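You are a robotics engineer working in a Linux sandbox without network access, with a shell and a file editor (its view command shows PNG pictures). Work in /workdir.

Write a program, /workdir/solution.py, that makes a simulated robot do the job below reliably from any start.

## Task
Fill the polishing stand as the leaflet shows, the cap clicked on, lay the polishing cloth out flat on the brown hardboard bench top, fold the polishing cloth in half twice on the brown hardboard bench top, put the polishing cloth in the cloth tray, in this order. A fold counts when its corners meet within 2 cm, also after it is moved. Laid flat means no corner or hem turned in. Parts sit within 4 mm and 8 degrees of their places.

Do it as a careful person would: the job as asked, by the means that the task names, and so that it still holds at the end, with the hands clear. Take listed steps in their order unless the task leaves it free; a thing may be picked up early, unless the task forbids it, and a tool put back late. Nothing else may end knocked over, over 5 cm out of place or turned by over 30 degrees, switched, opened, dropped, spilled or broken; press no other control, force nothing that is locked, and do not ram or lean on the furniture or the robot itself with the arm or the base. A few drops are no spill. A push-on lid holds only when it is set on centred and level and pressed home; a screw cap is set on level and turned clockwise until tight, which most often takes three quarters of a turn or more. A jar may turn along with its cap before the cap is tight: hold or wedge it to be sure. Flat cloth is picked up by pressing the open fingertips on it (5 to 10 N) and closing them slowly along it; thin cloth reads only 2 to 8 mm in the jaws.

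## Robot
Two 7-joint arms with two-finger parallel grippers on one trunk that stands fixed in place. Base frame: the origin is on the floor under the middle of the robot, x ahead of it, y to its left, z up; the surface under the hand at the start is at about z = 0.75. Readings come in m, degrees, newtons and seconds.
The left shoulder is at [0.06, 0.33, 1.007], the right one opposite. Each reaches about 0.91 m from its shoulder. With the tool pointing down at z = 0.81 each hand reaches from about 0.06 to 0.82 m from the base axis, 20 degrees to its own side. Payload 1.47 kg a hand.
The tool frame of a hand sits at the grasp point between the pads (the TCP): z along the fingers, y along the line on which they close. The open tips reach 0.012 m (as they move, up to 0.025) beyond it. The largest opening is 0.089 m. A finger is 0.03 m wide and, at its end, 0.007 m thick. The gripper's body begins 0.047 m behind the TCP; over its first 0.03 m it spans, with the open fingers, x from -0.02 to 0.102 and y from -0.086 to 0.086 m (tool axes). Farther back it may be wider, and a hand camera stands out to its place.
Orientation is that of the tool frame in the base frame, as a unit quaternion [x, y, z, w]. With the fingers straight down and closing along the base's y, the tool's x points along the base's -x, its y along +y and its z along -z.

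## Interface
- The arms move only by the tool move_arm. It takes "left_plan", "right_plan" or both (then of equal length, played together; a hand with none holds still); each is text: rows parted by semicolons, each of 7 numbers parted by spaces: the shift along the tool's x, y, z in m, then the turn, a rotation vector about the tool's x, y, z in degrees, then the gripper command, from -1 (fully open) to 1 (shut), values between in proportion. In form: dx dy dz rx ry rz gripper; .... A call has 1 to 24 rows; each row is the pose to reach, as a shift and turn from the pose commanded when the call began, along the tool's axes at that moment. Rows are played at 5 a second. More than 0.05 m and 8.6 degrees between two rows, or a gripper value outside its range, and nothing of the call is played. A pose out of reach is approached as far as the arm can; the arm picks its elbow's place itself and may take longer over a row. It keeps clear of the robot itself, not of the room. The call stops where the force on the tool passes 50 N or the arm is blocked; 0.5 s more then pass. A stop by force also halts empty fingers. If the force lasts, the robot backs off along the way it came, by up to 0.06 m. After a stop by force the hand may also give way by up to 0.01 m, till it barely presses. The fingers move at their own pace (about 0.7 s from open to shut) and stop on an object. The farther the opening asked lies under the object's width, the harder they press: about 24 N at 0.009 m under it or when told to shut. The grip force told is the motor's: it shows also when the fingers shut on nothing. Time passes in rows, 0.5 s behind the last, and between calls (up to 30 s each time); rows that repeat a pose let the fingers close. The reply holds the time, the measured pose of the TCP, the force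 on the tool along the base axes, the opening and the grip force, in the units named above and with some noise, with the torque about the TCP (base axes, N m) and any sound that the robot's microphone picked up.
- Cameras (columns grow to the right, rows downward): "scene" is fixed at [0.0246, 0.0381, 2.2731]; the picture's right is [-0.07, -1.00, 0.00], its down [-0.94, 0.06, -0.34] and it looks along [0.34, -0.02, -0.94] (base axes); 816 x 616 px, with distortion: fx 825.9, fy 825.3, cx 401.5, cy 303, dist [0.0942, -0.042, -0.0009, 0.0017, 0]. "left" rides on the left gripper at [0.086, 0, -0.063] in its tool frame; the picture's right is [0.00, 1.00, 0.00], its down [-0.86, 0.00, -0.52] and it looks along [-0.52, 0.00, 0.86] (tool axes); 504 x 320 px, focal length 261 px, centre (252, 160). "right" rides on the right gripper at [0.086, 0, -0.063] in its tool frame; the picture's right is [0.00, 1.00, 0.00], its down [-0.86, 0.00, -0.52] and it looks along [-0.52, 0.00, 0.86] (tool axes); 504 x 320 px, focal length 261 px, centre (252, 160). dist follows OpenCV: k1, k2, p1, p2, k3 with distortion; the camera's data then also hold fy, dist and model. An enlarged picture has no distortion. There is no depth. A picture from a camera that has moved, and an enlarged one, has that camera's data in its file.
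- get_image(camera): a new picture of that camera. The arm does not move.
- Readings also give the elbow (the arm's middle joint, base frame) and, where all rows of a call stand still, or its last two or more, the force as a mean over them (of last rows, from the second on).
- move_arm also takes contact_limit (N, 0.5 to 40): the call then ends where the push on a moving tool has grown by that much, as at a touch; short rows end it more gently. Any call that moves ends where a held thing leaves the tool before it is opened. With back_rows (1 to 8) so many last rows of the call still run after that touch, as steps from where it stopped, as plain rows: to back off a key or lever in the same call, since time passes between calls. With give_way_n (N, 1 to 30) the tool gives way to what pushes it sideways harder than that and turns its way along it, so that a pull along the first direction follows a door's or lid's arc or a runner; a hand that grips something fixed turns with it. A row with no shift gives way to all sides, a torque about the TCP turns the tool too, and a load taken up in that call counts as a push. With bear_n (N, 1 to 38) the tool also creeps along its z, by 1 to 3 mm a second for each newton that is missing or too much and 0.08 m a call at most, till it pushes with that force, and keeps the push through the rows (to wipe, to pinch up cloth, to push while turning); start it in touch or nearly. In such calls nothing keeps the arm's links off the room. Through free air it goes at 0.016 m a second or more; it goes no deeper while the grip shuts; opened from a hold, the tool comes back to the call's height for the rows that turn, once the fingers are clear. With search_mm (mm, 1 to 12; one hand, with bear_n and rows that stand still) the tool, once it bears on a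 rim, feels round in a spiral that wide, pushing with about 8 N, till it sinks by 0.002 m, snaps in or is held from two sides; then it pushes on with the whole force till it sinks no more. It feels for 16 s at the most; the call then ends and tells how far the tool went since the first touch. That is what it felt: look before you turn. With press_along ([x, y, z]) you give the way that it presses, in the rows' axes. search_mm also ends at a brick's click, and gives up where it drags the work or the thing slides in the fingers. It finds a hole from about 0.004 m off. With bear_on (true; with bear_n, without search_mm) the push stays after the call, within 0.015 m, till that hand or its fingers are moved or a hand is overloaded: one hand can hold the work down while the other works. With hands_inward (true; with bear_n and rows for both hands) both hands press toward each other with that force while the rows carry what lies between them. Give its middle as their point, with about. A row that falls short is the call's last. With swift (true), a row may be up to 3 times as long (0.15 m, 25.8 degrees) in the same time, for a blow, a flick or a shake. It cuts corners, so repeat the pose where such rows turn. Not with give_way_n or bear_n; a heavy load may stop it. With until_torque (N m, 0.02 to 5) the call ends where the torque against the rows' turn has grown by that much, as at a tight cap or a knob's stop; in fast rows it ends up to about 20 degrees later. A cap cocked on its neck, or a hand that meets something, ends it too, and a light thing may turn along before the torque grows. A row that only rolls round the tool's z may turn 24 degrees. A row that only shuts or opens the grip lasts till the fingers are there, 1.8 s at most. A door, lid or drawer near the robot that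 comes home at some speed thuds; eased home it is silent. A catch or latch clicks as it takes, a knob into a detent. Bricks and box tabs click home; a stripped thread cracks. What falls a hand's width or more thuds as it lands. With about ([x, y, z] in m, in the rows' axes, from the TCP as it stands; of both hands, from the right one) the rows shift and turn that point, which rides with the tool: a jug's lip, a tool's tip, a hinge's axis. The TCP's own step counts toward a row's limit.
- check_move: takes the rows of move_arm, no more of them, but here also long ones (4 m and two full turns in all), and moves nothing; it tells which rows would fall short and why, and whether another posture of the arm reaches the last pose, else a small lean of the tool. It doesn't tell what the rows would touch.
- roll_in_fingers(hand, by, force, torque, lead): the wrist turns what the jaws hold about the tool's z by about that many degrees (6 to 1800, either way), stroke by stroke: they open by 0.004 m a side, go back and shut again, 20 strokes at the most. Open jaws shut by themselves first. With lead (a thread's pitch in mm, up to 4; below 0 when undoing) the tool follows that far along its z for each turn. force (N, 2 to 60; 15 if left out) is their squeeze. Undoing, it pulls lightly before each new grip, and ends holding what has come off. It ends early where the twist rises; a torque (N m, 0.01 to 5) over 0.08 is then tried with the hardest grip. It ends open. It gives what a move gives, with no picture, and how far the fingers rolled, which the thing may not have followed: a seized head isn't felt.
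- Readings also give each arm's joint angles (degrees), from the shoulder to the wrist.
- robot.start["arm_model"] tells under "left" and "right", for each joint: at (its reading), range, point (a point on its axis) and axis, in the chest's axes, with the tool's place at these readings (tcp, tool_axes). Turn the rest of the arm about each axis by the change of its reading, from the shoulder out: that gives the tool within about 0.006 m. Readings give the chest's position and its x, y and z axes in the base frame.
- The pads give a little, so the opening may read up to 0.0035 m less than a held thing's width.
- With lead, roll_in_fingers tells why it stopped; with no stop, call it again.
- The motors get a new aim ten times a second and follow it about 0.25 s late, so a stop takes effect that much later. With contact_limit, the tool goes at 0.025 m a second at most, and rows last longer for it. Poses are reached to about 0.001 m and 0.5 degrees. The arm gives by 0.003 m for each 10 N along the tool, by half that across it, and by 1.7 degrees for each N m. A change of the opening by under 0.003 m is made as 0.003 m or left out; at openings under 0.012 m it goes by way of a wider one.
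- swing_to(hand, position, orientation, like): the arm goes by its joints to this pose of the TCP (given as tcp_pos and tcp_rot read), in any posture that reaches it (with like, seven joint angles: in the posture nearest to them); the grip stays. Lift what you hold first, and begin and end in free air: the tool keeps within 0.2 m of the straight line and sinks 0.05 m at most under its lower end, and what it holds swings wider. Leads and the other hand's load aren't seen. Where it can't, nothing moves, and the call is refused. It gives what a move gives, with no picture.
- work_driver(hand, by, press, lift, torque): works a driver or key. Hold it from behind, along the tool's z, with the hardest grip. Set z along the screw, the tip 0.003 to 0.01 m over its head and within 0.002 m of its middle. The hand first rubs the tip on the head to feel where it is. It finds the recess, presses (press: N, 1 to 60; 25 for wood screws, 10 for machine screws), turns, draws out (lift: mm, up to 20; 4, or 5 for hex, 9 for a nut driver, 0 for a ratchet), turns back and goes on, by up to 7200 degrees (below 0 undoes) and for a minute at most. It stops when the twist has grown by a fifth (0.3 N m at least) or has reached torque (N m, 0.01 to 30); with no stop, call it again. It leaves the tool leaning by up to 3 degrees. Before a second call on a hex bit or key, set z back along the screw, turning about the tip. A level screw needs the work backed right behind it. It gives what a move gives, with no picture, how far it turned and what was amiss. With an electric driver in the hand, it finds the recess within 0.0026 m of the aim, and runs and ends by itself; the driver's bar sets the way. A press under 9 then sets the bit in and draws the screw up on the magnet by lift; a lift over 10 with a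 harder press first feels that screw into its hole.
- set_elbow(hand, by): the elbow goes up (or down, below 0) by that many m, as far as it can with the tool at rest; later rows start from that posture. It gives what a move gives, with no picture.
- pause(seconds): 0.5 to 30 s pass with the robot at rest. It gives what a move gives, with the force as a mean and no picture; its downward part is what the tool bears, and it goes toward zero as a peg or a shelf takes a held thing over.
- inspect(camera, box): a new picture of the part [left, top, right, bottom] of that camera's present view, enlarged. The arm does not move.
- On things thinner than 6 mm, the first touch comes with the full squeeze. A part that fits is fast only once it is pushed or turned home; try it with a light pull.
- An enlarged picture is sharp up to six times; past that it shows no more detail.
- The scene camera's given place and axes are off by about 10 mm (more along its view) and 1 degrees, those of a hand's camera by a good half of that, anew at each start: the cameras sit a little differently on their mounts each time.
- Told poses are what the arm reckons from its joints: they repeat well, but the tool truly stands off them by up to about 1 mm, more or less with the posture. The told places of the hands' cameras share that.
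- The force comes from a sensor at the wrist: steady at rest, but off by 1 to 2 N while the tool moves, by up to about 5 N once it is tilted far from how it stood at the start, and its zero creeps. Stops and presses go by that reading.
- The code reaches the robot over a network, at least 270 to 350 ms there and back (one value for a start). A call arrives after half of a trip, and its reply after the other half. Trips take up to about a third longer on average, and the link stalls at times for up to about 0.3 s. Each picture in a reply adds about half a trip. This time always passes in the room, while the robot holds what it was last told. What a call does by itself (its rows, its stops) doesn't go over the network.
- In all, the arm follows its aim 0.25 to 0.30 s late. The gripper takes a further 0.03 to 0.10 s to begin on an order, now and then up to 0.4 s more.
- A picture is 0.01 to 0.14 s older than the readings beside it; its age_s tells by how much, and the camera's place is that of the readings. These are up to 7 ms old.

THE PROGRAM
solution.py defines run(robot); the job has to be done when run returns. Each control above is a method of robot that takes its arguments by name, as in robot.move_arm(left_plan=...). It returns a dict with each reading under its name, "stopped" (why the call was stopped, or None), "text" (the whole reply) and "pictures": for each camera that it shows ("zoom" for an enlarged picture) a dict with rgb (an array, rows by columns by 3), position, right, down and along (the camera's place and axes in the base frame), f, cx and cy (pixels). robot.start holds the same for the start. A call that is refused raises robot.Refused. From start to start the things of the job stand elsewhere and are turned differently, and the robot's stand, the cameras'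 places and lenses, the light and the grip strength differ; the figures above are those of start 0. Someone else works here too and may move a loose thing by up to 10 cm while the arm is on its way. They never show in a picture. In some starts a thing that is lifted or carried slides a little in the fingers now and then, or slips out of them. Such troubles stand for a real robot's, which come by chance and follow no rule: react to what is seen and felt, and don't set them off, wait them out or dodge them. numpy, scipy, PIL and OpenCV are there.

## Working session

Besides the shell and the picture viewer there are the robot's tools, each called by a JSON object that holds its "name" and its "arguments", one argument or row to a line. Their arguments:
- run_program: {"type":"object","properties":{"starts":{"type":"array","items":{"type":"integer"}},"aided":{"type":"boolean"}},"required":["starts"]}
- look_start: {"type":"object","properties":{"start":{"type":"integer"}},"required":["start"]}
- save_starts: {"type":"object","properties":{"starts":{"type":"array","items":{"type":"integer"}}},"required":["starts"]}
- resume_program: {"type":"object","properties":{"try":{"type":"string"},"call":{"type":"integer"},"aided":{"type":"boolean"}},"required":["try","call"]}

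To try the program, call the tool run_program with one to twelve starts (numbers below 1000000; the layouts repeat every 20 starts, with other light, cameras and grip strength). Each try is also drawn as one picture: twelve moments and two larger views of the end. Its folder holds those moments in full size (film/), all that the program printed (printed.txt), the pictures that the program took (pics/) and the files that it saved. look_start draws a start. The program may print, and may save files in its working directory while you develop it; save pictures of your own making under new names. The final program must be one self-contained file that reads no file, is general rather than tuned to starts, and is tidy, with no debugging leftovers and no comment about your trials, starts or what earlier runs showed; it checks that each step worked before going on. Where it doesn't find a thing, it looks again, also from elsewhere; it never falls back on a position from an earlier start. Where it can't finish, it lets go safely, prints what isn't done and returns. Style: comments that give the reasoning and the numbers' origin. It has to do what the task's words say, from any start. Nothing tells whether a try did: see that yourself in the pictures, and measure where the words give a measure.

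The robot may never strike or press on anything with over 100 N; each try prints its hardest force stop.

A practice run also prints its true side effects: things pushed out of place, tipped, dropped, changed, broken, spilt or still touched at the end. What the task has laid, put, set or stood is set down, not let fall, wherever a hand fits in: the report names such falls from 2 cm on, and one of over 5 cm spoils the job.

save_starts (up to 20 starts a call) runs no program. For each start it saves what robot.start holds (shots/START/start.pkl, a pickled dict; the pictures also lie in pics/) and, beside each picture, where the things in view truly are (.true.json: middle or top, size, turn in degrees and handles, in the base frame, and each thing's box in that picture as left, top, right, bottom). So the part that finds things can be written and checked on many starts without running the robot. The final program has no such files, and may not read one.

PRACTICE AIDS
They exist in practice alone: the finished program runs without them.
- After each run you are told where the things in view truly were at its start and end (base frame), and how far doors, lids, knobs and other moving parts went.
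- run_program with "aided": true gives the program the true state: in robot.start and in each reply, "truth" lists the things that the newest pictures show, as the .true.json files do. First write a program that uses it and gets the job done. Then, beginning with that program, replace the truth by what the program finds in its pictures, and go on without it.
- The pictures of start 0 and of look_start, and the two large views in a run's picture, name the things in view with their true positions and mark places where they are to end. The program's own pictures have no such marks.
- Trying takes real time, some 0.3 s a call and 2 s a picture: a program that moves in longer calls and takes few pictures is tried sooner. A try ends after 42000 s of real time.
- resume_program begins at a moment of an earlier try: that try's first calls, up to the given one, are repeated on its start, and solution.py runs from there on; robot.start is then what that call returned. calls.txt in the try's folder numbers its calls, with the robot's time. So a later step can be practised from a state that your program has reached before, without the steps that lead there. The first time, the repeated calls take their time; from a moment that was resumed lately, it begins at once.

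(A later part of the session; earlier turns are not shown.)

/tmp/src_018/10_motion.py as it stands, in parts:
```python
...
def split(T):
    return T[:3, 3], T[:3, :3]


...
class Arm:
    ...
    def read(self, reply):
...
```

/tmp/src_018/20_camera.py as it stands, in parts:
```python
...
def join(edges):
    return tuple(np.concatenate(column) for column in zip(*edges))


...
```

View /tmp/m.png

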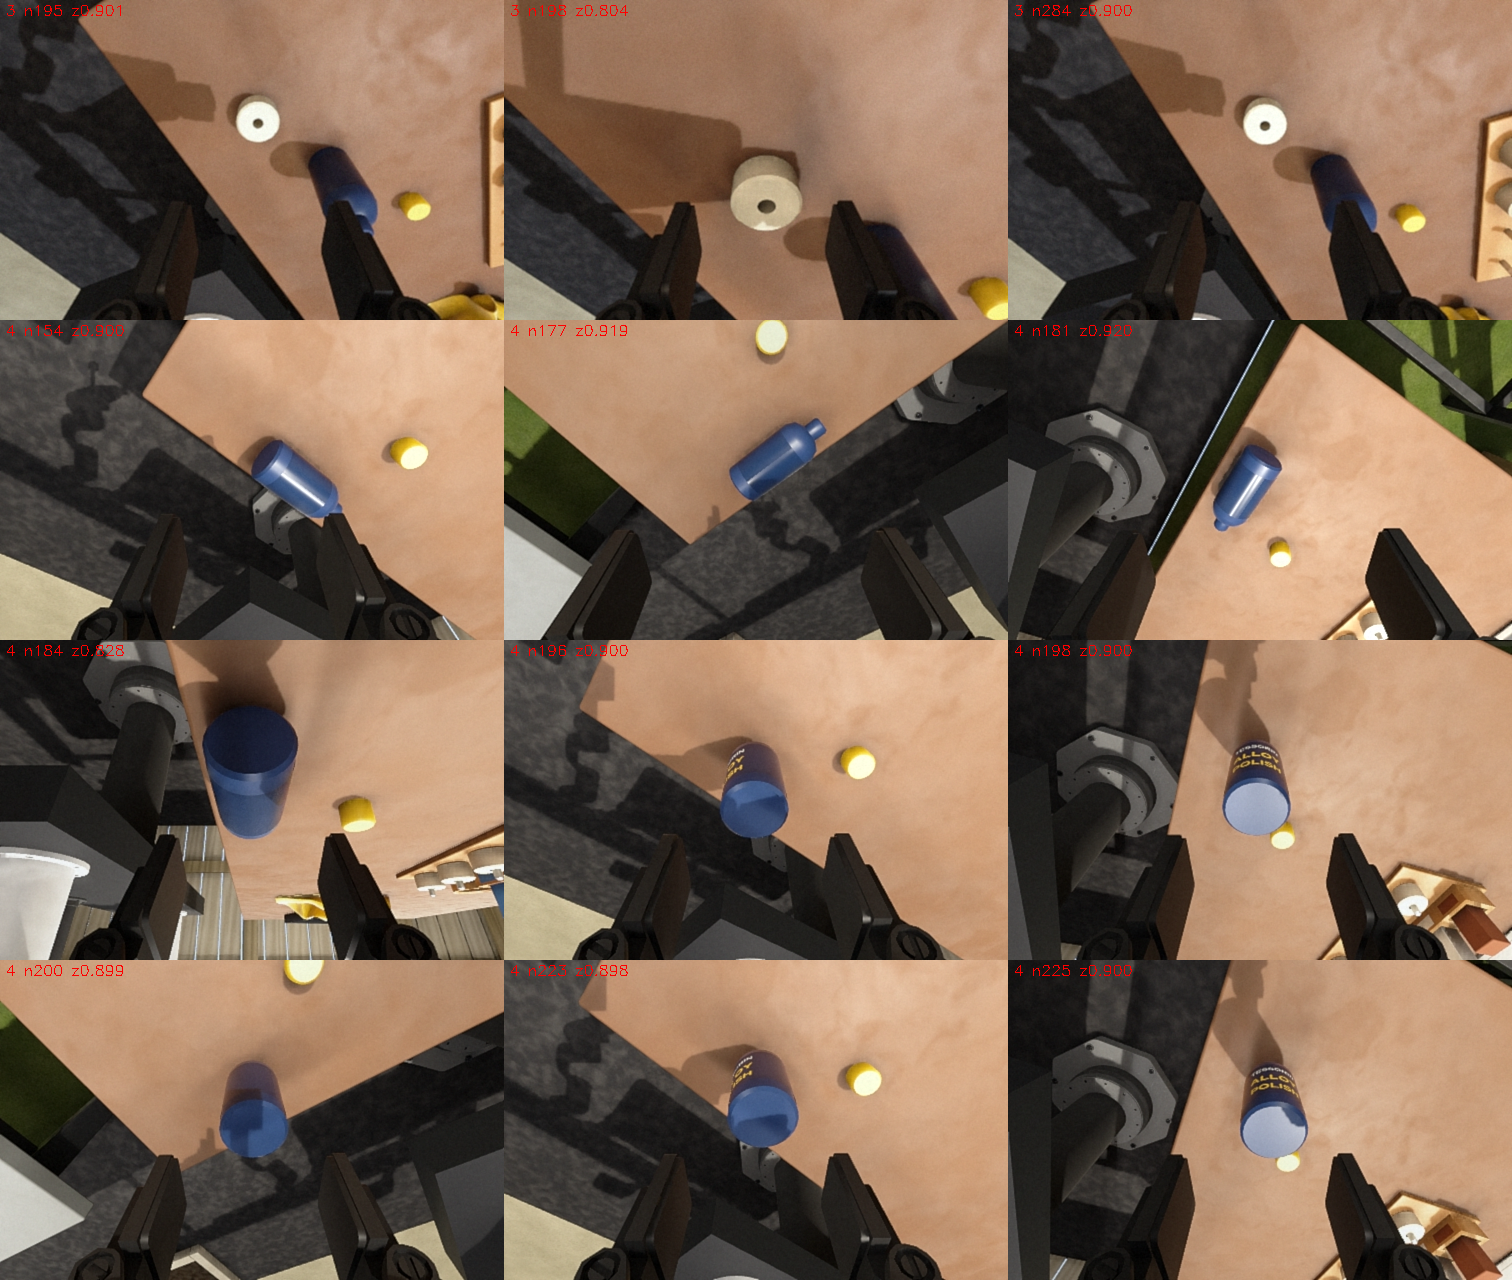

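```bash
cd /workdir; for n in 5 6 7; do echo "=== $n"; grep -v -E "^  (check|found .* tilt 0$|refit|base|hold|down|carried None|held|inserted over -?0.000)" runs/018_start$n/log.txt | awk '/FILLED|Trouble/{print; exit} {print}' | grep -v -E "TRUTH|^stand|^calib|^leaf|File|Traceback" | cut -c1-130 | awk '/SABOTAGE|right/{f=1} f{print}' | head -64; done; grep -h gapes runs/018_start*/log.txt | tr '\n' ' '
```

```text
=== 5
== right cap 45.4
  examined cap [0.489  0.396  0.7578] 0.95 tilt 179
  righting room 0.0000 pitch -60
== right cap 112.1
  examined cap [0.5777 0.5812 0.7651] 0.74 tilt 108
  righting room 0.0299 pitch -0
== right cap 145.9
  examined cap [0.5798 0.5841 0.7625] 0.51 tilt 94
SURVEY t=181
== brown bar 0 222.5
   STOP call 100 stopped in row 9 (left hand): the held thing left the tool; the commanded pose is now the measured one
  carried stopped in row 9 (left hand): the held thing left the tool; the commanded pose is now the measured one 0.0 [0.5191 0.222
SURVEY t=251
  found brown bar [0.5326 0.2053 0.7671] 0.72 tilt 86
== right brown bar 288.9
  examined brown bar [0.5331 0.206  0.766 ] 0.73 tilt 84
  righting room 0.0117 pitch -15
== right brown bar 345.3
  examined brown bar [0.4814 0.1614 0.7573] 0.80 tilt 82
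SURVEY t=381
  found brown bar [0.5739 0.1237 0.7638] 0.81 tilt 92
== right brown bar 419.5
  examined brown bar [0.5744 0.1246 0.7618] 0.82 tilt 88
  righting room 0.0169 pitch -15
== right brown bar 480.8
  examined brown bar [0.4809 0.1411 0.7588] 0.83 tilt 84
  righting room 0.0123 pitch 30
== brown bar 0 529.1
  inserted over 0.0019 [ 0.  -0.1  0.6] True
== white bar 1 560.0
  inserted over 0.0179 [ 0.2 -0.3 -0.2] True
  searched None None [ 1.1956  0.1921 -0.4012] [1.  0.6 6.6]
== green bar 2 605.6
  inserted over -0.0039 [-0.1 -0.3  0.1] True
== blue bar 3 637.3
== felt wheel 4 668.6
== felt wheel 5 703.1
== felt wheel 6 732.3
   STOP call 307 stopped in row 8 (left hand): the held thing left the tool; the commanded pose is now the measured one
  carried stopped in row 8 (left hand): the held thing left the tool; the commanded pose is now the measured one 0.0 [0.524  0.316
SURVEY t=751
== felt wheel 6 793.4
== felt wheel 7 841.1
== bottle 8 872.4
  inserted over 0.0203 [-0.5 -1.2 -0.4] True
  searched stopped in row 3 (left hand): it sank and bears again, or is held from two sides; the commanded pose is now the measure
== cap 9 904.1
  gapes [ 0.     13.0935 77.4537]
SURVEY t=937
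== cap 9 977.0
  gapes [  0.      56.8807 116.0052]
== right cap 989.2
  examined cap [0.5809 0.5869 0.7613] 0.79 tilt 170
SURVEY t=1021
== cap 9 1077.3
  gapes [ 10.3681  17.5954 106.2132]
SURVEY t=1096
== cap 9 1138.4
  gapes [  0.      16.778  104.2175]
  inserted over 0.0133 [ 0.1 -0.5  0.5] True
  searched None None [-3.3071  2.4839  9.2336] [-1.  -0.2  8.4]
SURVEY t=1199
== cap 9 1252.3
SURVEY t=1280
=== 6
  SABOTAGE cap 19 24 [0.6605 0.515  0.8984]
SURVEY t=356
  found cap [0.5299 0.102  0.7544] 0.62 tilt 32
== right cap 395.0
  examined cap [0.5292 0.0986 0.7585] 0.54 tilt 22
SURVEY t=442
  found cap [0.5479 0.0969 0.7531] 0.61 tilt 34
== right cap 501.6
  examined cap [0.5481 0.0971 0.7519] 0.54 tilt 52
SURVEY t=540
  found cap [0.5427 0.0973 0.7549] 0.62 tilt 35
== right cap 577.1
  examined cap [0.5434 0.0945 0.7532] 0.53 tilt 84
SURVEY t=626
  found cap [0.5426 0.1061 0.7558] 0.57 tilt 28
== right cap 685.6
  examined cap [0.5427 0.1073 0.7539] 0.48 tilt 36
SURVEY t=724
  found cap [0.3762 0.2203 0.7507] 0.53 tilt 100
SURVEY t=777
  found cap [0.542  0.1046 0.7585] 0.52 tilt 50
== right cap 815.6
  examined cap [0.5415 0.1019 0.762 ] 0.47 tilt 26
SURVEY t=861
  found cap [0.3763 0.2205 0.7527] 0.53 tilt 103
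SURVEY t=924
  found cap [0.3758 0.2205 0.7502] 0.54 tilt 101
SURVEY t=977
  found cap [0.5419 0.1048 0.7587] 0.51 tilt 51
== right cap 1033.7
  examined cap [0.5415 0.1016 0.7621] 0.48 tilt 26
SURVEY t=1069
  found cap [0.5428 0.1044 0.7589] 0.52 tilt 57
== right cap 1128.2
  examined cap [0.5418 0.1019 0.7623] 0.49 tilt 48
    Filler(kit).fill(); log('FILLED t=%.0f r=%.0f'%(rig.reply['clock'],(time.time()-T0)/60))
=== 7
  SABOTAGE bottle 14 18 [0.5222 0.4719 0.8837]
SURVEY t=317
  found bottle [0.5318 0.529  0.7803] 0.43 tilt 26
== right bottle 370.9
  examined bottle [0.5306 0.5258 0.7854] 0.51 tilt 99
SURVEY t=408
  found bottle [0.5335 0.5259 0.7861] 0.43 tilt 94
== right bottle 462.2
  examined bottle [0.5314 0.5262 0.7861] 0.46 tilt 98
SURVEY t=501
  found bottle [0.526  0.4906 0.7979] 0.41 tilt 23
== right bottle 538.5
  examined bottle [0.5269 0.4907 0.7909] 0.42 tilt 14
SURVEY t=580
  found bottle [0.532  0.5295 0.7803] 0.41 tilt 26
== right bottle 634.5
  examined bottle [0.5321 0.5293 0.7809] 0.40 tilt 25
SURVEY t=665
  found bottle [0.5335 0.5267 0.7875] 0.43 tilt 93
== right bottle 705.4
  examined bottle [0.5314 0.5269 0.7866] 0.44 tilt 96
SURVEY t=755
  found bottle [0.5256 0.4911 0.7998] 0.40 tilt 22
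== right bottle 792.6
  examined bottle [0.5257 0.4918 0.7974] 0.38 tilt 25
SURVEY t=834
  found bottle [0.5289 0.5288 0.782 ] 0.42 tilt 21
== right bottle 874.8
  examined bottle [0.5299 0.5267 0.7869] 0.51 tilt 95
SURVEY t=925
  found bottle [0.5338 0.5258 0.7833] 0.43 tilt 91
== right bottle 961.8
  examined bottle [0.5316 0.5259 0.7853] 0.47 tilt 98
SURVEY t=1019
  found bottle [0.5255 0.4917 0.7953] 0.39 tilt 90
== right bottle 1078.3
  examined bottle [0.5274 0.4917 0.7911] 0.47 tilt 97
SURVEY t=1112
  found bottle [0.5285 0.4864 0.7862] 0.43 tilt 23
== right bottle 1169.9
  examined bottle [0.5277 0.4882 0.7856] 0.41 tilt 11
    Filler(kit).fill(); log('FILLED t=%.0f r=%.0f'%(rig.reply['clock'],(time.time()-T0)/60))
  gapes [ 0.      0.     52.2385]   gapes [ 0.      0.     12.7009]   gapes [0.     0.     1.0069]   gapes [0.     0.     0.3166]   gapes [ 0.      0.     45.4103]   gapes [ 0.     13.0935 77.4537]   gapes [  0.      56.8807 116.0052]   gapes [ 10.3681  17.5954 106.2132]   gapes [  0.      16.778  104.2175]   gapes [ 0.      2.3922 85.162 ]   gapes [ 0.     0.    15.896]   gapes [ 0.      0.6493 35.5581] 
```

```bash
cd /workdir; for f in runs/0{05,06,07,11,18}_*/log.txt; do awk -v f=$f '/^==/{cur=$0} /LOOK/{exit} /SABOTAGE/{s=1} /left the tool/&&/STOP/{print f, cur, $3, $7; getline; print "      " substr($0,length($0)-35)}' $f; done | cut -c1-120; grep -c "^==" runs/0{07,11,18}_*/log.txt | tr '\n' ' ' | sed 's/runs\///g; s/\/log.txt//g'
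```

```text
runs/011_start13/log.txt  33 4
      0.1294 -0.9659] 0.054000000000000006
runs/011_start6/log.txt  40 16
      0, 0.0008], [-0.0004, -0.0008, 1.0]]
runs/018_start10/log.txt == brown bar 0 43.1 32 10
      sured one 0.0 [0.6245 0.4759 0.8475]
runs/018_start3/log.txt == white bar 1 88.2 46 6
      ed one 0.0253 [0.3707 0.1953 0.8947]
runs/018_start5/log.txt == brown bar 0 222.5 100 9
      sured one 0.0 [0.5191 0.2229 0.8517]
runs/018_start5/log.txt == felt wheel 6 732.3 307 8
      sured one 0.0 [0.524  0.3164 0.8304]
007_start0:0 007_start1:0 007_start10:0 007_start15:0 007_start17:0 007_start2:0 007_start3:0 007_start5:0 007_start6:0 007_start8:0 011_start0:0 011_start1:0 011_start13:0 011_start15:0 011_start18:0 011_start2:0 011_start3:0 011_start4:0 011_start6:0 011_start7:0 011_start8:0 011_start9:0 018_start0:12 018_start1:12 018_start10:13 018_start11:10 018_start2:11 018_start3:18 018_start4:20 018_start5:26 018_start6:17 018_start7:19 018_start8:10 018_start9:11 awk: fatal: cannot open file `runs/005_*/log.txt' for reading: No such file or directory
```

```bash
cd /workdir; for f in runs/0{08,09,10,18}_*/log.txt; do awk -v f=$f '/LOOK/{c=1} c&&/laid/{n++; if($0~/ 0\.0( |$)/||$0~/ 0\.000/) l++} c&&/lost on/{o++} END{printf "%s:%d/%d/%d ", substr(f,6,11), l,o,n}' $f; done; echo; grep -h -E "thud|heard" runs/018_start{5,3,0}/log.txt | cut -c1-100 | head; cat runs/018_start5/printed.txt | head -20; sed -n 95,104p runs/018_start5/calls.txt | cut -c1-200
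```

```text
008_start0/:0/0/0 008_start1/:0/0/0 008_start15:0/0/0 008_start17:0/0/0 008_start2/:0/0/0 008_start3/:0/0/0 008_start4/:0/0/0 008_start5/:0/0/0 008_start6/:0/0/0 008_start7/:0/0/0 008_start8/:0/0/0 008_start9/:0/0/0 009_start0/:1/0/3 009_start1/:0/0/3 009_start10:2/0/3 009_start11:0/0/3 009_start12:0/0/3 009_start2/:0/0/2 009_start4/:0/0/0 009_start5/:0/0/0 009_start6/:0/0/3 009_start7/:0/0/3 009_start8/:0/0/0 009_start9/:0/0/0 010_start0/:0/0/0 010_start1/:0/0/1 010_start10:1/0/1 010_start11:0/0/2 010_start12:0/0/1 010_start2/:0/0/1 010_start4/:1/0/2 010_start5/:1/0/1 010_start6/:0/0/1 010_start7/:1/0/3 010_start8/:0/0/0 010_start9/:0/0/2 018_start0/:0/0/4 018_start1/:1/0/11 018_start10:0/0/10 018_start11:1/0/12 018_start2/:0/0/13 018_start3/:0/0/6 018_start4/:0/0/11 018_start5/:0/0/4 018_start6/:0/0/7 018_start7/:1/0/10 018_start8/:0/0/8 018_start9/:0/1/9 
   HEARD call 227 snap ['heard: snap']
95 240.0 s move_arm
96 240.4 s get_image
97 243.5 s move_arm
98 245.3 s move_arm
99 245.7 s get_image
100 249.2 s move_arm
101 250.8 s move_arm
102 253.4 s move_arm
103 253.7 s get_image
104 256.5 s move_arm
```

```bash
cd /workdir; for f in runs/0{07,11}_*/log.txt; do echo "$f $(grep -c -i -E 'held|grip' $f) $(grep -c 'left the tool' $f) $(wc -l < $f)"; done | tr '\n' ';' | sed 's/runs\///g; s/\/log.txt//g'; echo; grep -B3 -A6 "left the tool" runs/011_start13/log.txt | cut -c1-140 | head -30; grep -B3 -A3 "left the tool" runs/011_start6/log.txt | cut -c1-140 | head -12; grep -A14 "== brown bar 0 43.1" runs/018_start10/log.txt | grep -v refit| cut -c1-140; grep -E "found brown|== right|examined" runs/018_start10/log.txt
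```

```text
007_start0 0 0 2;007_start1 0 0 2;007_start10 0 0 2;007_start15 0 0 2;007_start17 0 0 2;007_start2 0 0 2;007_start3 0 0 2;007_start5 0 0 2;007_start6 0 0 4;007_start8 0 0 2;011_start0 2 2 80;011_start1 0 0 80;011_start13 1 1 80;011_start15 0 0 118;011_start18 1 1 88;011_start2 0 0 101;011_start3 2 2 71;011_start4 0 0 118;011_start6 2 2 82;011_start7 0 0 79;011_start8 0 0 95;011_start9 1 1 73;
  found brown bar [0.4382 0.306 ] 0.78
  grasp merit 0.0147 [ 0.      0.     54.9009] [ 0.  0. -1.] 0.0446
  grasp merit 0.0150 [ 0.      0.     54.9009] [ 0.  0. -1.] 0.0446
   STOP call 33 stopped in row 4 (left hand): the held thing left the tool; the commanded pose is now the measured one
  grasp merit 0.0115 [ 3.231  -1.8654 32.065 ] [-0.2241  0.1294 -0.9659] 0.054000000000000006
   SHORT clock: 106.3 |         left hand out of reach, approached as far as the arm can: row 16 (row 16: the arm is stretched; short by 0.0
   SHORT clock: 107.5 |         left hand out of reach, approached as far as the arm can: row 2 (row 2: the arm is stretched; short by 0.01 
   HEARD call 43 thud ['heard: thud']
  grasp merit 0.0124 [ 0.      0.     28.9181] [ 0.  0. -1.] 0.044
   SHORT clock: 121.9 |         left hand out of reach, approached as far as the arm can: row 16 (row 16: the arm is stretched; short by 0.0
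  grasp merit 0.0149 [ 0.      0.     56.9884] [ 0.  0. -1.] 0.059
  grasp merit 0.0134 [ 0.      0.     54.9009] [ 0.  0. -1.] 0.0446
  grasp merit 0.0149 [ 0.      0.     28.4151] [ 0.  0. -1.] 0.054000000000000006
   STOP call 40 stopped in row 16 (left hand): the held thing left the tool; the commanded pose is now the measured one
   SHORT clock: 111.0 |                 left joints allow a turn about the tool's z of: [170.0, -240.0] | chest position: [-0.0003, -0.0006,
   SHORT clock: 115.6 |                 left joints allow a turn about the tool's z of: [150.0, -220.0] | chest position: [0.0, -0.0001, 1.0
cleared 3 115.6
--
   differs 0.00 0.01
   landed l h 1.0 F 8 r h 2.0 F 6
   pinch l w 3.2 r w 4.0
   STOP call 119 stopped in row 4 (right hand): the held thing left the tool; the commanded pose is now the measured one
== brown bar 0 43.1
  down [-0.5008 -0.6687  0.127 ]
  held 0.0248 [-0.2 -0.1  0.2]
  hold 0.73 [0.4639 0.6244 0.    ] -2.0321354860655164e-18
   STOP call 32 stopped in row 10 (left hand): the held thing left the tool; the commanded pose is now the measured one
  carried stopped in row 10 (left hand): the held thing left the tool; the commanded pose is now the measured one 0.0 [0.6245 0.4759 0.8475]
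SURVEY t=76
stand [0.6353 0.3452 0.7504] 0.15697450780274588 0.8903033967583639
stand [0.6352 0.3459 0.7504] 0.02425515769238695 0.7955950581937531
  check 0 False 0.01 off 0.0
  check 1 False 0.05 off 0.0
  found brown bar [0.5477 0.5481 0.7804] 0.77 tilt 0
  found brown bar [0.5988 0.5009 0.7804] 0.82 tilt 0
== right blue bar 259.7
  examined blue bar [0.5267 0.2668 0.7627] 0.88 tilt 90
```

```bash
cd /workdir; cat > dev/seq.py <<'E'
import sys,re
for n in sys.argv[2:]:
    L=open('runs/%s_start%s/log.txt'%(sys.argv[1],n)).read().split('\n'); s=[]
    for i,l in enumerate(L):
        if l.startswith('LOOK'):
            m=re.search(r'LOOK (\w+) t=(\d+) n=\d+ r=(\d+) area ([\d.]+)',l)
            s.append('%s%d%s'%({'spread':'S','gather':'G','comb':'C','pull':'P','recentre':'R','fold':'F','heap':'H','turn1':'T','turn2':'T','stow':'W','again':'A','swivel':'T'}.get(m[1],m[1]),round(100*float(m[4])),'*' if 'flat True' in l else '')+('@%s'%m[3] if m[1] in('heap','fold','stow') else ''))
    print(n,' '.join(s))
E
python3 dev/seq.py 018 0 1 2 3 4 5 6 7 8 9 10 11; cat dev/tops.sh
```

```text
0 H29@27 G20 S52 S93 C96 P101* F51@50 T50 F33@56 T33
1 H33@29 S79 C91 C98 P100* F52@43 F32@48 W32@49 W32@50 W31@52 A31 S31 S33 S28 S45 S44 R44 S30 S32 G26 G32 S25
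2 H32@26 S88 C101* F52@38 T52 F28@44 T29 W28@46 W28@47 W28@48 A28 G32 S35 S40 S51 S56 R60 S62 S101 C101 C101 C101 C95 C98 F52@102 T52 F35@108 A35 S31
3 H31@48 S48 S61 S64 S99 C99 C91 P101 P101* F50@84 F28@90
4 H34@43 R32 S70 S99 P100 C89 P94 P101* F49@66 F34@71 A34 S56 S80 P73 S79 C78 P76 S82 C82 P78 P82 P79 C78 S99 C100* F50@119 F27@125
5 H36@60 S74 S100 P101 P101 C101 P101 P101* F52@81 T50 F31@88 T31 W31@91 W31@92
6 H13@55 G32 R33 G43 G32 R35 G22 G20 S27 S30 S30 S31 R36 S35 S34
7 H29@54 G24 S41 S43 S42 S48 R54 S51 S49 S71 S80 C72 S81 C83 P87 P87 C77
8 H28@23 G34 S86 C85 P79 P100 P101 C99 P100 P100 C102* F53@50 T51 F27@55 T27 W28@58 W28@60 W28@61 A28 G23 G38 S82 C101* F52@82 T52 F32@87 T33 W32@90 W32@92 W32@93 A32 S68 S93 C90 C90 C89 C91 C90 C94 C90 C84
9 H37@31 R40 S72 S88 C89 P92 P89 C86 C89 C96 P96 C101* F52@60 T50 F32@66 T31 W31@69 W31@71 W31@72 A31 S33 G44 S44 G27 S29 S34 R34 S62 S91 C95 C89 C91
10 H32@33 S50 S42 S97 C98 C98 C100* F50@59 F35@64 A35 S55 S66 S89 P99 P101* F50@95 F28@99
11 H28@25 G24 S33 S58 S93 C92 P94 P96 C102 C94 C97 C95 C89 S36 S75 S86 C87 C102 P102* F52@82 T50 F30@88 T32 W32@91 W32@93 W32@95 A32 S59 S94 C98 C101* F52@115 T51 F33@120 T33 W32@124 W32@125 W32@127 A32
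#!/bin/bash
# tops.sh run cols scale starts... : one row of top views for each start
r=$1; c=$2; sc=$3; shift 3
python3 - "$r" "$c" "$sc" "$@" <<'P'
import sys,glob,cv2,numpy as np
r,c,sc=sys.argv[1],int(sys.argv[2]),float(sys.argv[3]); rows=[]; w=int(461*sc)
for s in sys.argv[4:]:
    F=sorted(glob.glob('/workdir/runs/%s_start%s/top_*.png'%(r,s)))
    for k in range(0,max(1,len(F)),c):
        row=np.zeros((w,w*c,3),np.uint8)
        for i,f in enumerate(F[k:k+c]):
            im=cv2.resize(cv2.imread(f),(w,w),interpolation=cv2.INTER_AREA)
            cv2.putText(im,s+':'+f.split('top_')[1][:-4],(2,12),0,0.42,(255,255,255),1); row[:,i*w:(i+1)*w]=im
        rows.append(row)
cv2.imwrite('/tmp/m.png',np.vstack(rows))
P
```

```bash
cd /workdir; bash dev/tops.sh 018 9 0.46 6 7; cp /tmp/m.png /tmp/m1.png; grep -E "LOOK|TRUE|spread|gather|steer|no way|pinch|taut|laid|lost|tidy|comb|pull" runs/018_start6/log.txt | cut -c1-135 | head -60
```

```text
LOOK heap t=1234 n=515 r=55 area 0.132 sides 69 119 142 134 diag 170 149 box 138 138 wav 22 whole True flat False flaws 1.3 1.0 2.4 2.7
  TRUE open 0.38 top 49 sides 102 232 147 248 diag 284 156 at [[25, -88, 23], [-51, -24, 1], [19, 196, 21], [-106, 122, 1]]
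  no way to spread
  no way to steer
  gather left [0.5194 0.6237] 60.31900680676499 0.0
   pinch l w 4.3
LOOK gather t=1283 n=530 r=61 area 0.324 sides 258 118 277 118 diag 342 232 box 351 126 wav 32 whole True flat False flaws 2.2 1.5 1.8
  TRUE open 0.34 top 41 sides 39 276 173 127 diag 297 103 at [[-128, -9, 1], [-115, 28, 1], [158, 71, 1], [-13, 44, 1]]
  no way to spread
  steer by 0 angle 90 half 0.09 [90. 90.] [0. 0.]
LOOK recentre t=1312 n=539 r=63 area 0.330 sides 263 113 275 121 diag 339 238 box 345 128 wav 32 whole True flat False flaws 2.0 1.8 1.
  TRUE open 0.34 top 33 sides 41 278 173 129 diag 299 105 at [[-130, -11, 1], [-117, 28, 1], [157, 74, 1], [-13, 43, 1]]
  no way to spread
  gather left [0.6527 0.2624] -35.94223702495641 0.0
   pinch l w 6.1
LOOK gather t=1356 n=552 r=67 area 0.433 sides 251 144 296 120 diag 271 330 box 356 155 wav 50 whole True flat False flaws 1.9 2.0 2.4 
  TRUE open 0.44 top 44 sides 163 192 265 107 diag 355 79 at [[155, 20, 1], [-8, 12, 1], [-200, 23, 1], [60, -29, 4]]
  no way to spread
  gather left [0.3769 0.2433] -94.52979709397597 0.0
   pinch l w 3.2
LOOK gather t=1404 n=567 r=71 area 0.324 sides 173 162 225 155 diag 191 301 box 328 155 wav 51 whole True flat False flaws 1.1 2.7 0.8 
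  TRUE open 0.34 top 63 sides 140 164 186 116 diag 298 58 at [[151, 20, 8], [12, 31, 20], [-144, -19, 15], [42, -18, 13]]
  no way to spread
  steer by 0 angle 75 half 0.09 [75. 75.] [0. 0.]
LOOK recentre t=1435 n=576 r=73 area 0.350 sides 201 145 236 143 diag 203 308 box 342 159 wav 56 whole True flat False flaws 1.1 2.6 0.
  TRUE open 0.37 top 56 sides 155 167 186 137 diag 319 55 at [[163, 22, 7], [8, 27, 17], [-153, -19, 15], [33, -22, 14]]
  gather left [0.6567 0.2435] -82.52194800289317 0.0
   pinch l w 3.2
LOOK gather t=1475 n=590 r=76 area 0.219 sides 134 76 203 199 diag 143 263 box 265 136 wav 31 whole True flat False flaws 2.6 1.3 2.3 2
  TRUE open 0.23 top 59 sides 122 127 145 156 diag 148 36 at [[-80, 11, 21], [36, 47, 13], [36, -79, 1], [66, 63, 2]]
  no way to spread
  gather left [0.5672 0.1791] -41.3314363038556 0.0
   pinch l w 7.2
LOOK gather t=1520 n=604 r=81 area 0.202 sides 180 122 121 110 diag 149 219 box 124 226 wav 32 whole True flat False flaws 2.9 2.7
  TRUE open 0.2 top 65 sides 93 47 65 115 diag 58 22 at [[7, -44, 4], [13, 49, 1], [33, 7, 10], [19, 70, 1]]
  spread cost 8.6 sense 1 angle -26 [13.9218  0.6369] (70.0, -45.0) [0. 0.] [0.4275 0.2898] [0.3686 0.167 ]
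   pinch l w 6.5 r w 13.7
   taut at 170 pull 1.6 w 3.6 3.2
   laid None 0.0036 0.0032
LOOK spread t=1568 n=621 r=89 area 0.270 sides 186 94 208 173 diag 251 213 box 191 220 wav 37 whole True flat False flaws 1.9 2.1 2.8 2
  TRUE open 0.28 top 45 sides 214 155 106 157 diag 172 63 at [[42, -105, 11], [-36, 94, 1], [112, 52, 16], [7, 48, 1]]
  spread cost 5.8 sense 1 angle 16 [67.2404 -6.4658] (45.0, -45.0) [0. 0.] [0.3627 0.2792] [0.4051 0.1331]
   pinch l w 4.0 r w 6.8
   taut at 148 pull 2.2 w 3.6 6.1
   laid None 0.0036 0.005
LOOK spread t=1608 n=636 r=97 area 0.298 sides 232 149 179 116 diag 243 242 box 154 262 wav 44 whole True flat False flaws 2.3 2.9 2.2
  TRUE open 0.3 top 48 sides 143 120 119 117 diag 208 29 at [[9, -100, 1], [17, 43, 1], [133, 65, 23], [27, 16, 1]]
  spread cost 5.4 sense 1 angle -9 [ 21.7848 -15.285 ] (45.0, -45.0) [0. 0.] [0.4303 0.3206] [0.4022 0.1522]
   pinch l w 3.2 r w 6.1
   taut at 190 pull 1.6 w 2.9 5.8
   laid None 0.0029 0.0058
LOOK spread t=1649 n=652 r=105 area 0.305 sides 194 191 94 289 diag 306 238 box 162 321 wav 53 whole True flat False flaws 1.8 2.5 2.4
  TRUE open 0.32 top 44 sides 198 120 172 128 diag 296 71 at [[26, -130, 1], [17, 68, 1], [96, 157, 12], [31, -2, 1]]
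  spread cost 5.6 sense 1 angle 11 [ 66.1666 -64.2286] (45.0, -45.0) [0. 0.] [0.3633 0.2965] [0.3913 0.1471]
   pinch l w 4.3 r w 7.2
   taut at 146 pull 5.0 w 4.3 4.0
   laid None 0.004 0.004
LOOK spread t=1689 n=667 r=111 area 0.313 sides 325 114 173 161 diag 291 256 box 138 333 wav 37 whole True flat False flaws 1.3 2.6
  TRUE open 0.33 top 40 sides 171 145 180 137 diag 314 35 at [[5, -141, 13], [46, 25, 6], [113, 154, 1], [35, -8, 1]]
  steer by 0 angle 0 half 0.09 [0. 0.] [0. 0.]
```

View /tmp/m1.png

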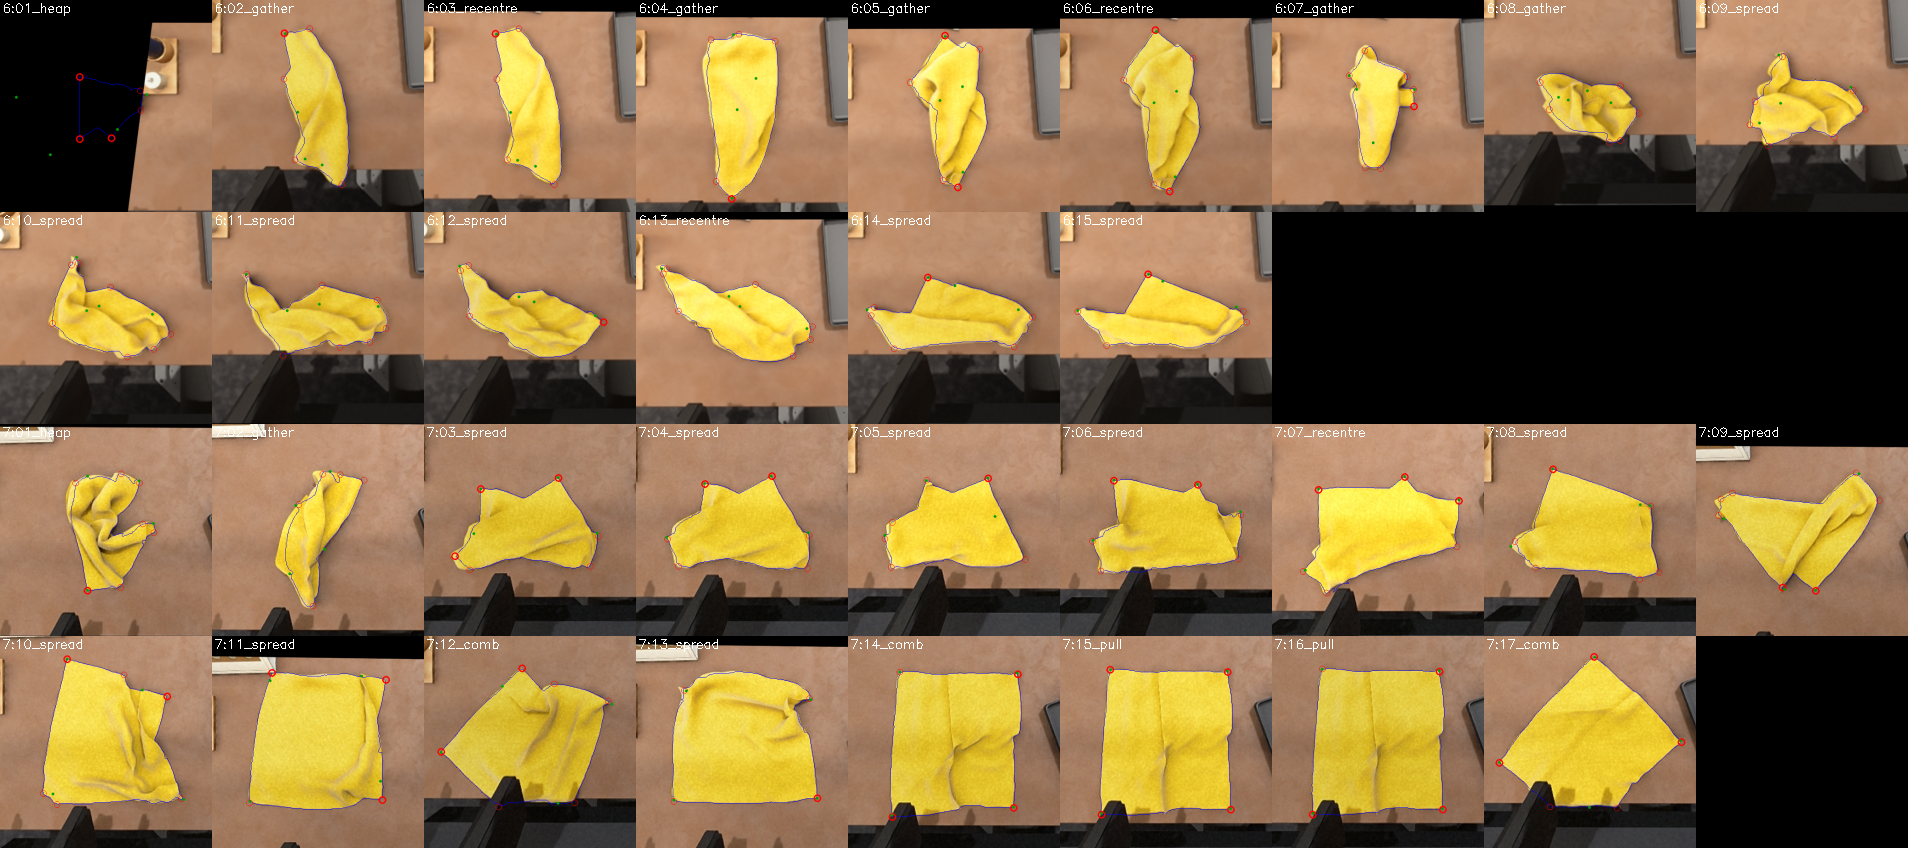

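```bash
cd /workdir; cat > dev/pick.py <<'E'
import sys,glob,cv2,numpy as np
"""pick.py run cols scale start:first-last ..."""
r,c,sc=sys.argv[1],int(sys.argv[2]),float(sys.argv[3]); w=int(461*sc); ims=[]
for a in sys.argv[4:]:
    s,rg=a.split(':'); lo,hi=(rg.split('-')*2)[:2]
    for f in sorted(glob.glob('/workdir/runs/%s_start%s/top_*.png'%(r,s))):
        k=int(f.split('top_')[1].split('_')[0])
        if int(lo)<=k<=int(hi):
            im=cv2.resize(cv2.imread(f),(w,w),interpolation=cv2.INTER_AREA); cv2.putText(im,s+':'+f.split('top_')[1][:-4],(2,12),0,0.42,(255,255,255),1); ims.append(im)
while len(ims)%c: ims.append(ims[0]*0)
cv2.imwrite('/tmp/m.png',np.vstack([np.hstack(ims[i:i+c]) for i in range(0,len(ims),c)]))
E
python3 dev/pick.py 018 9 0.46 8:3-11 9:4-12 11:5-13 8:32-40 5:3-8 4:4-6 4:12-20
```

```text
(no output)
```

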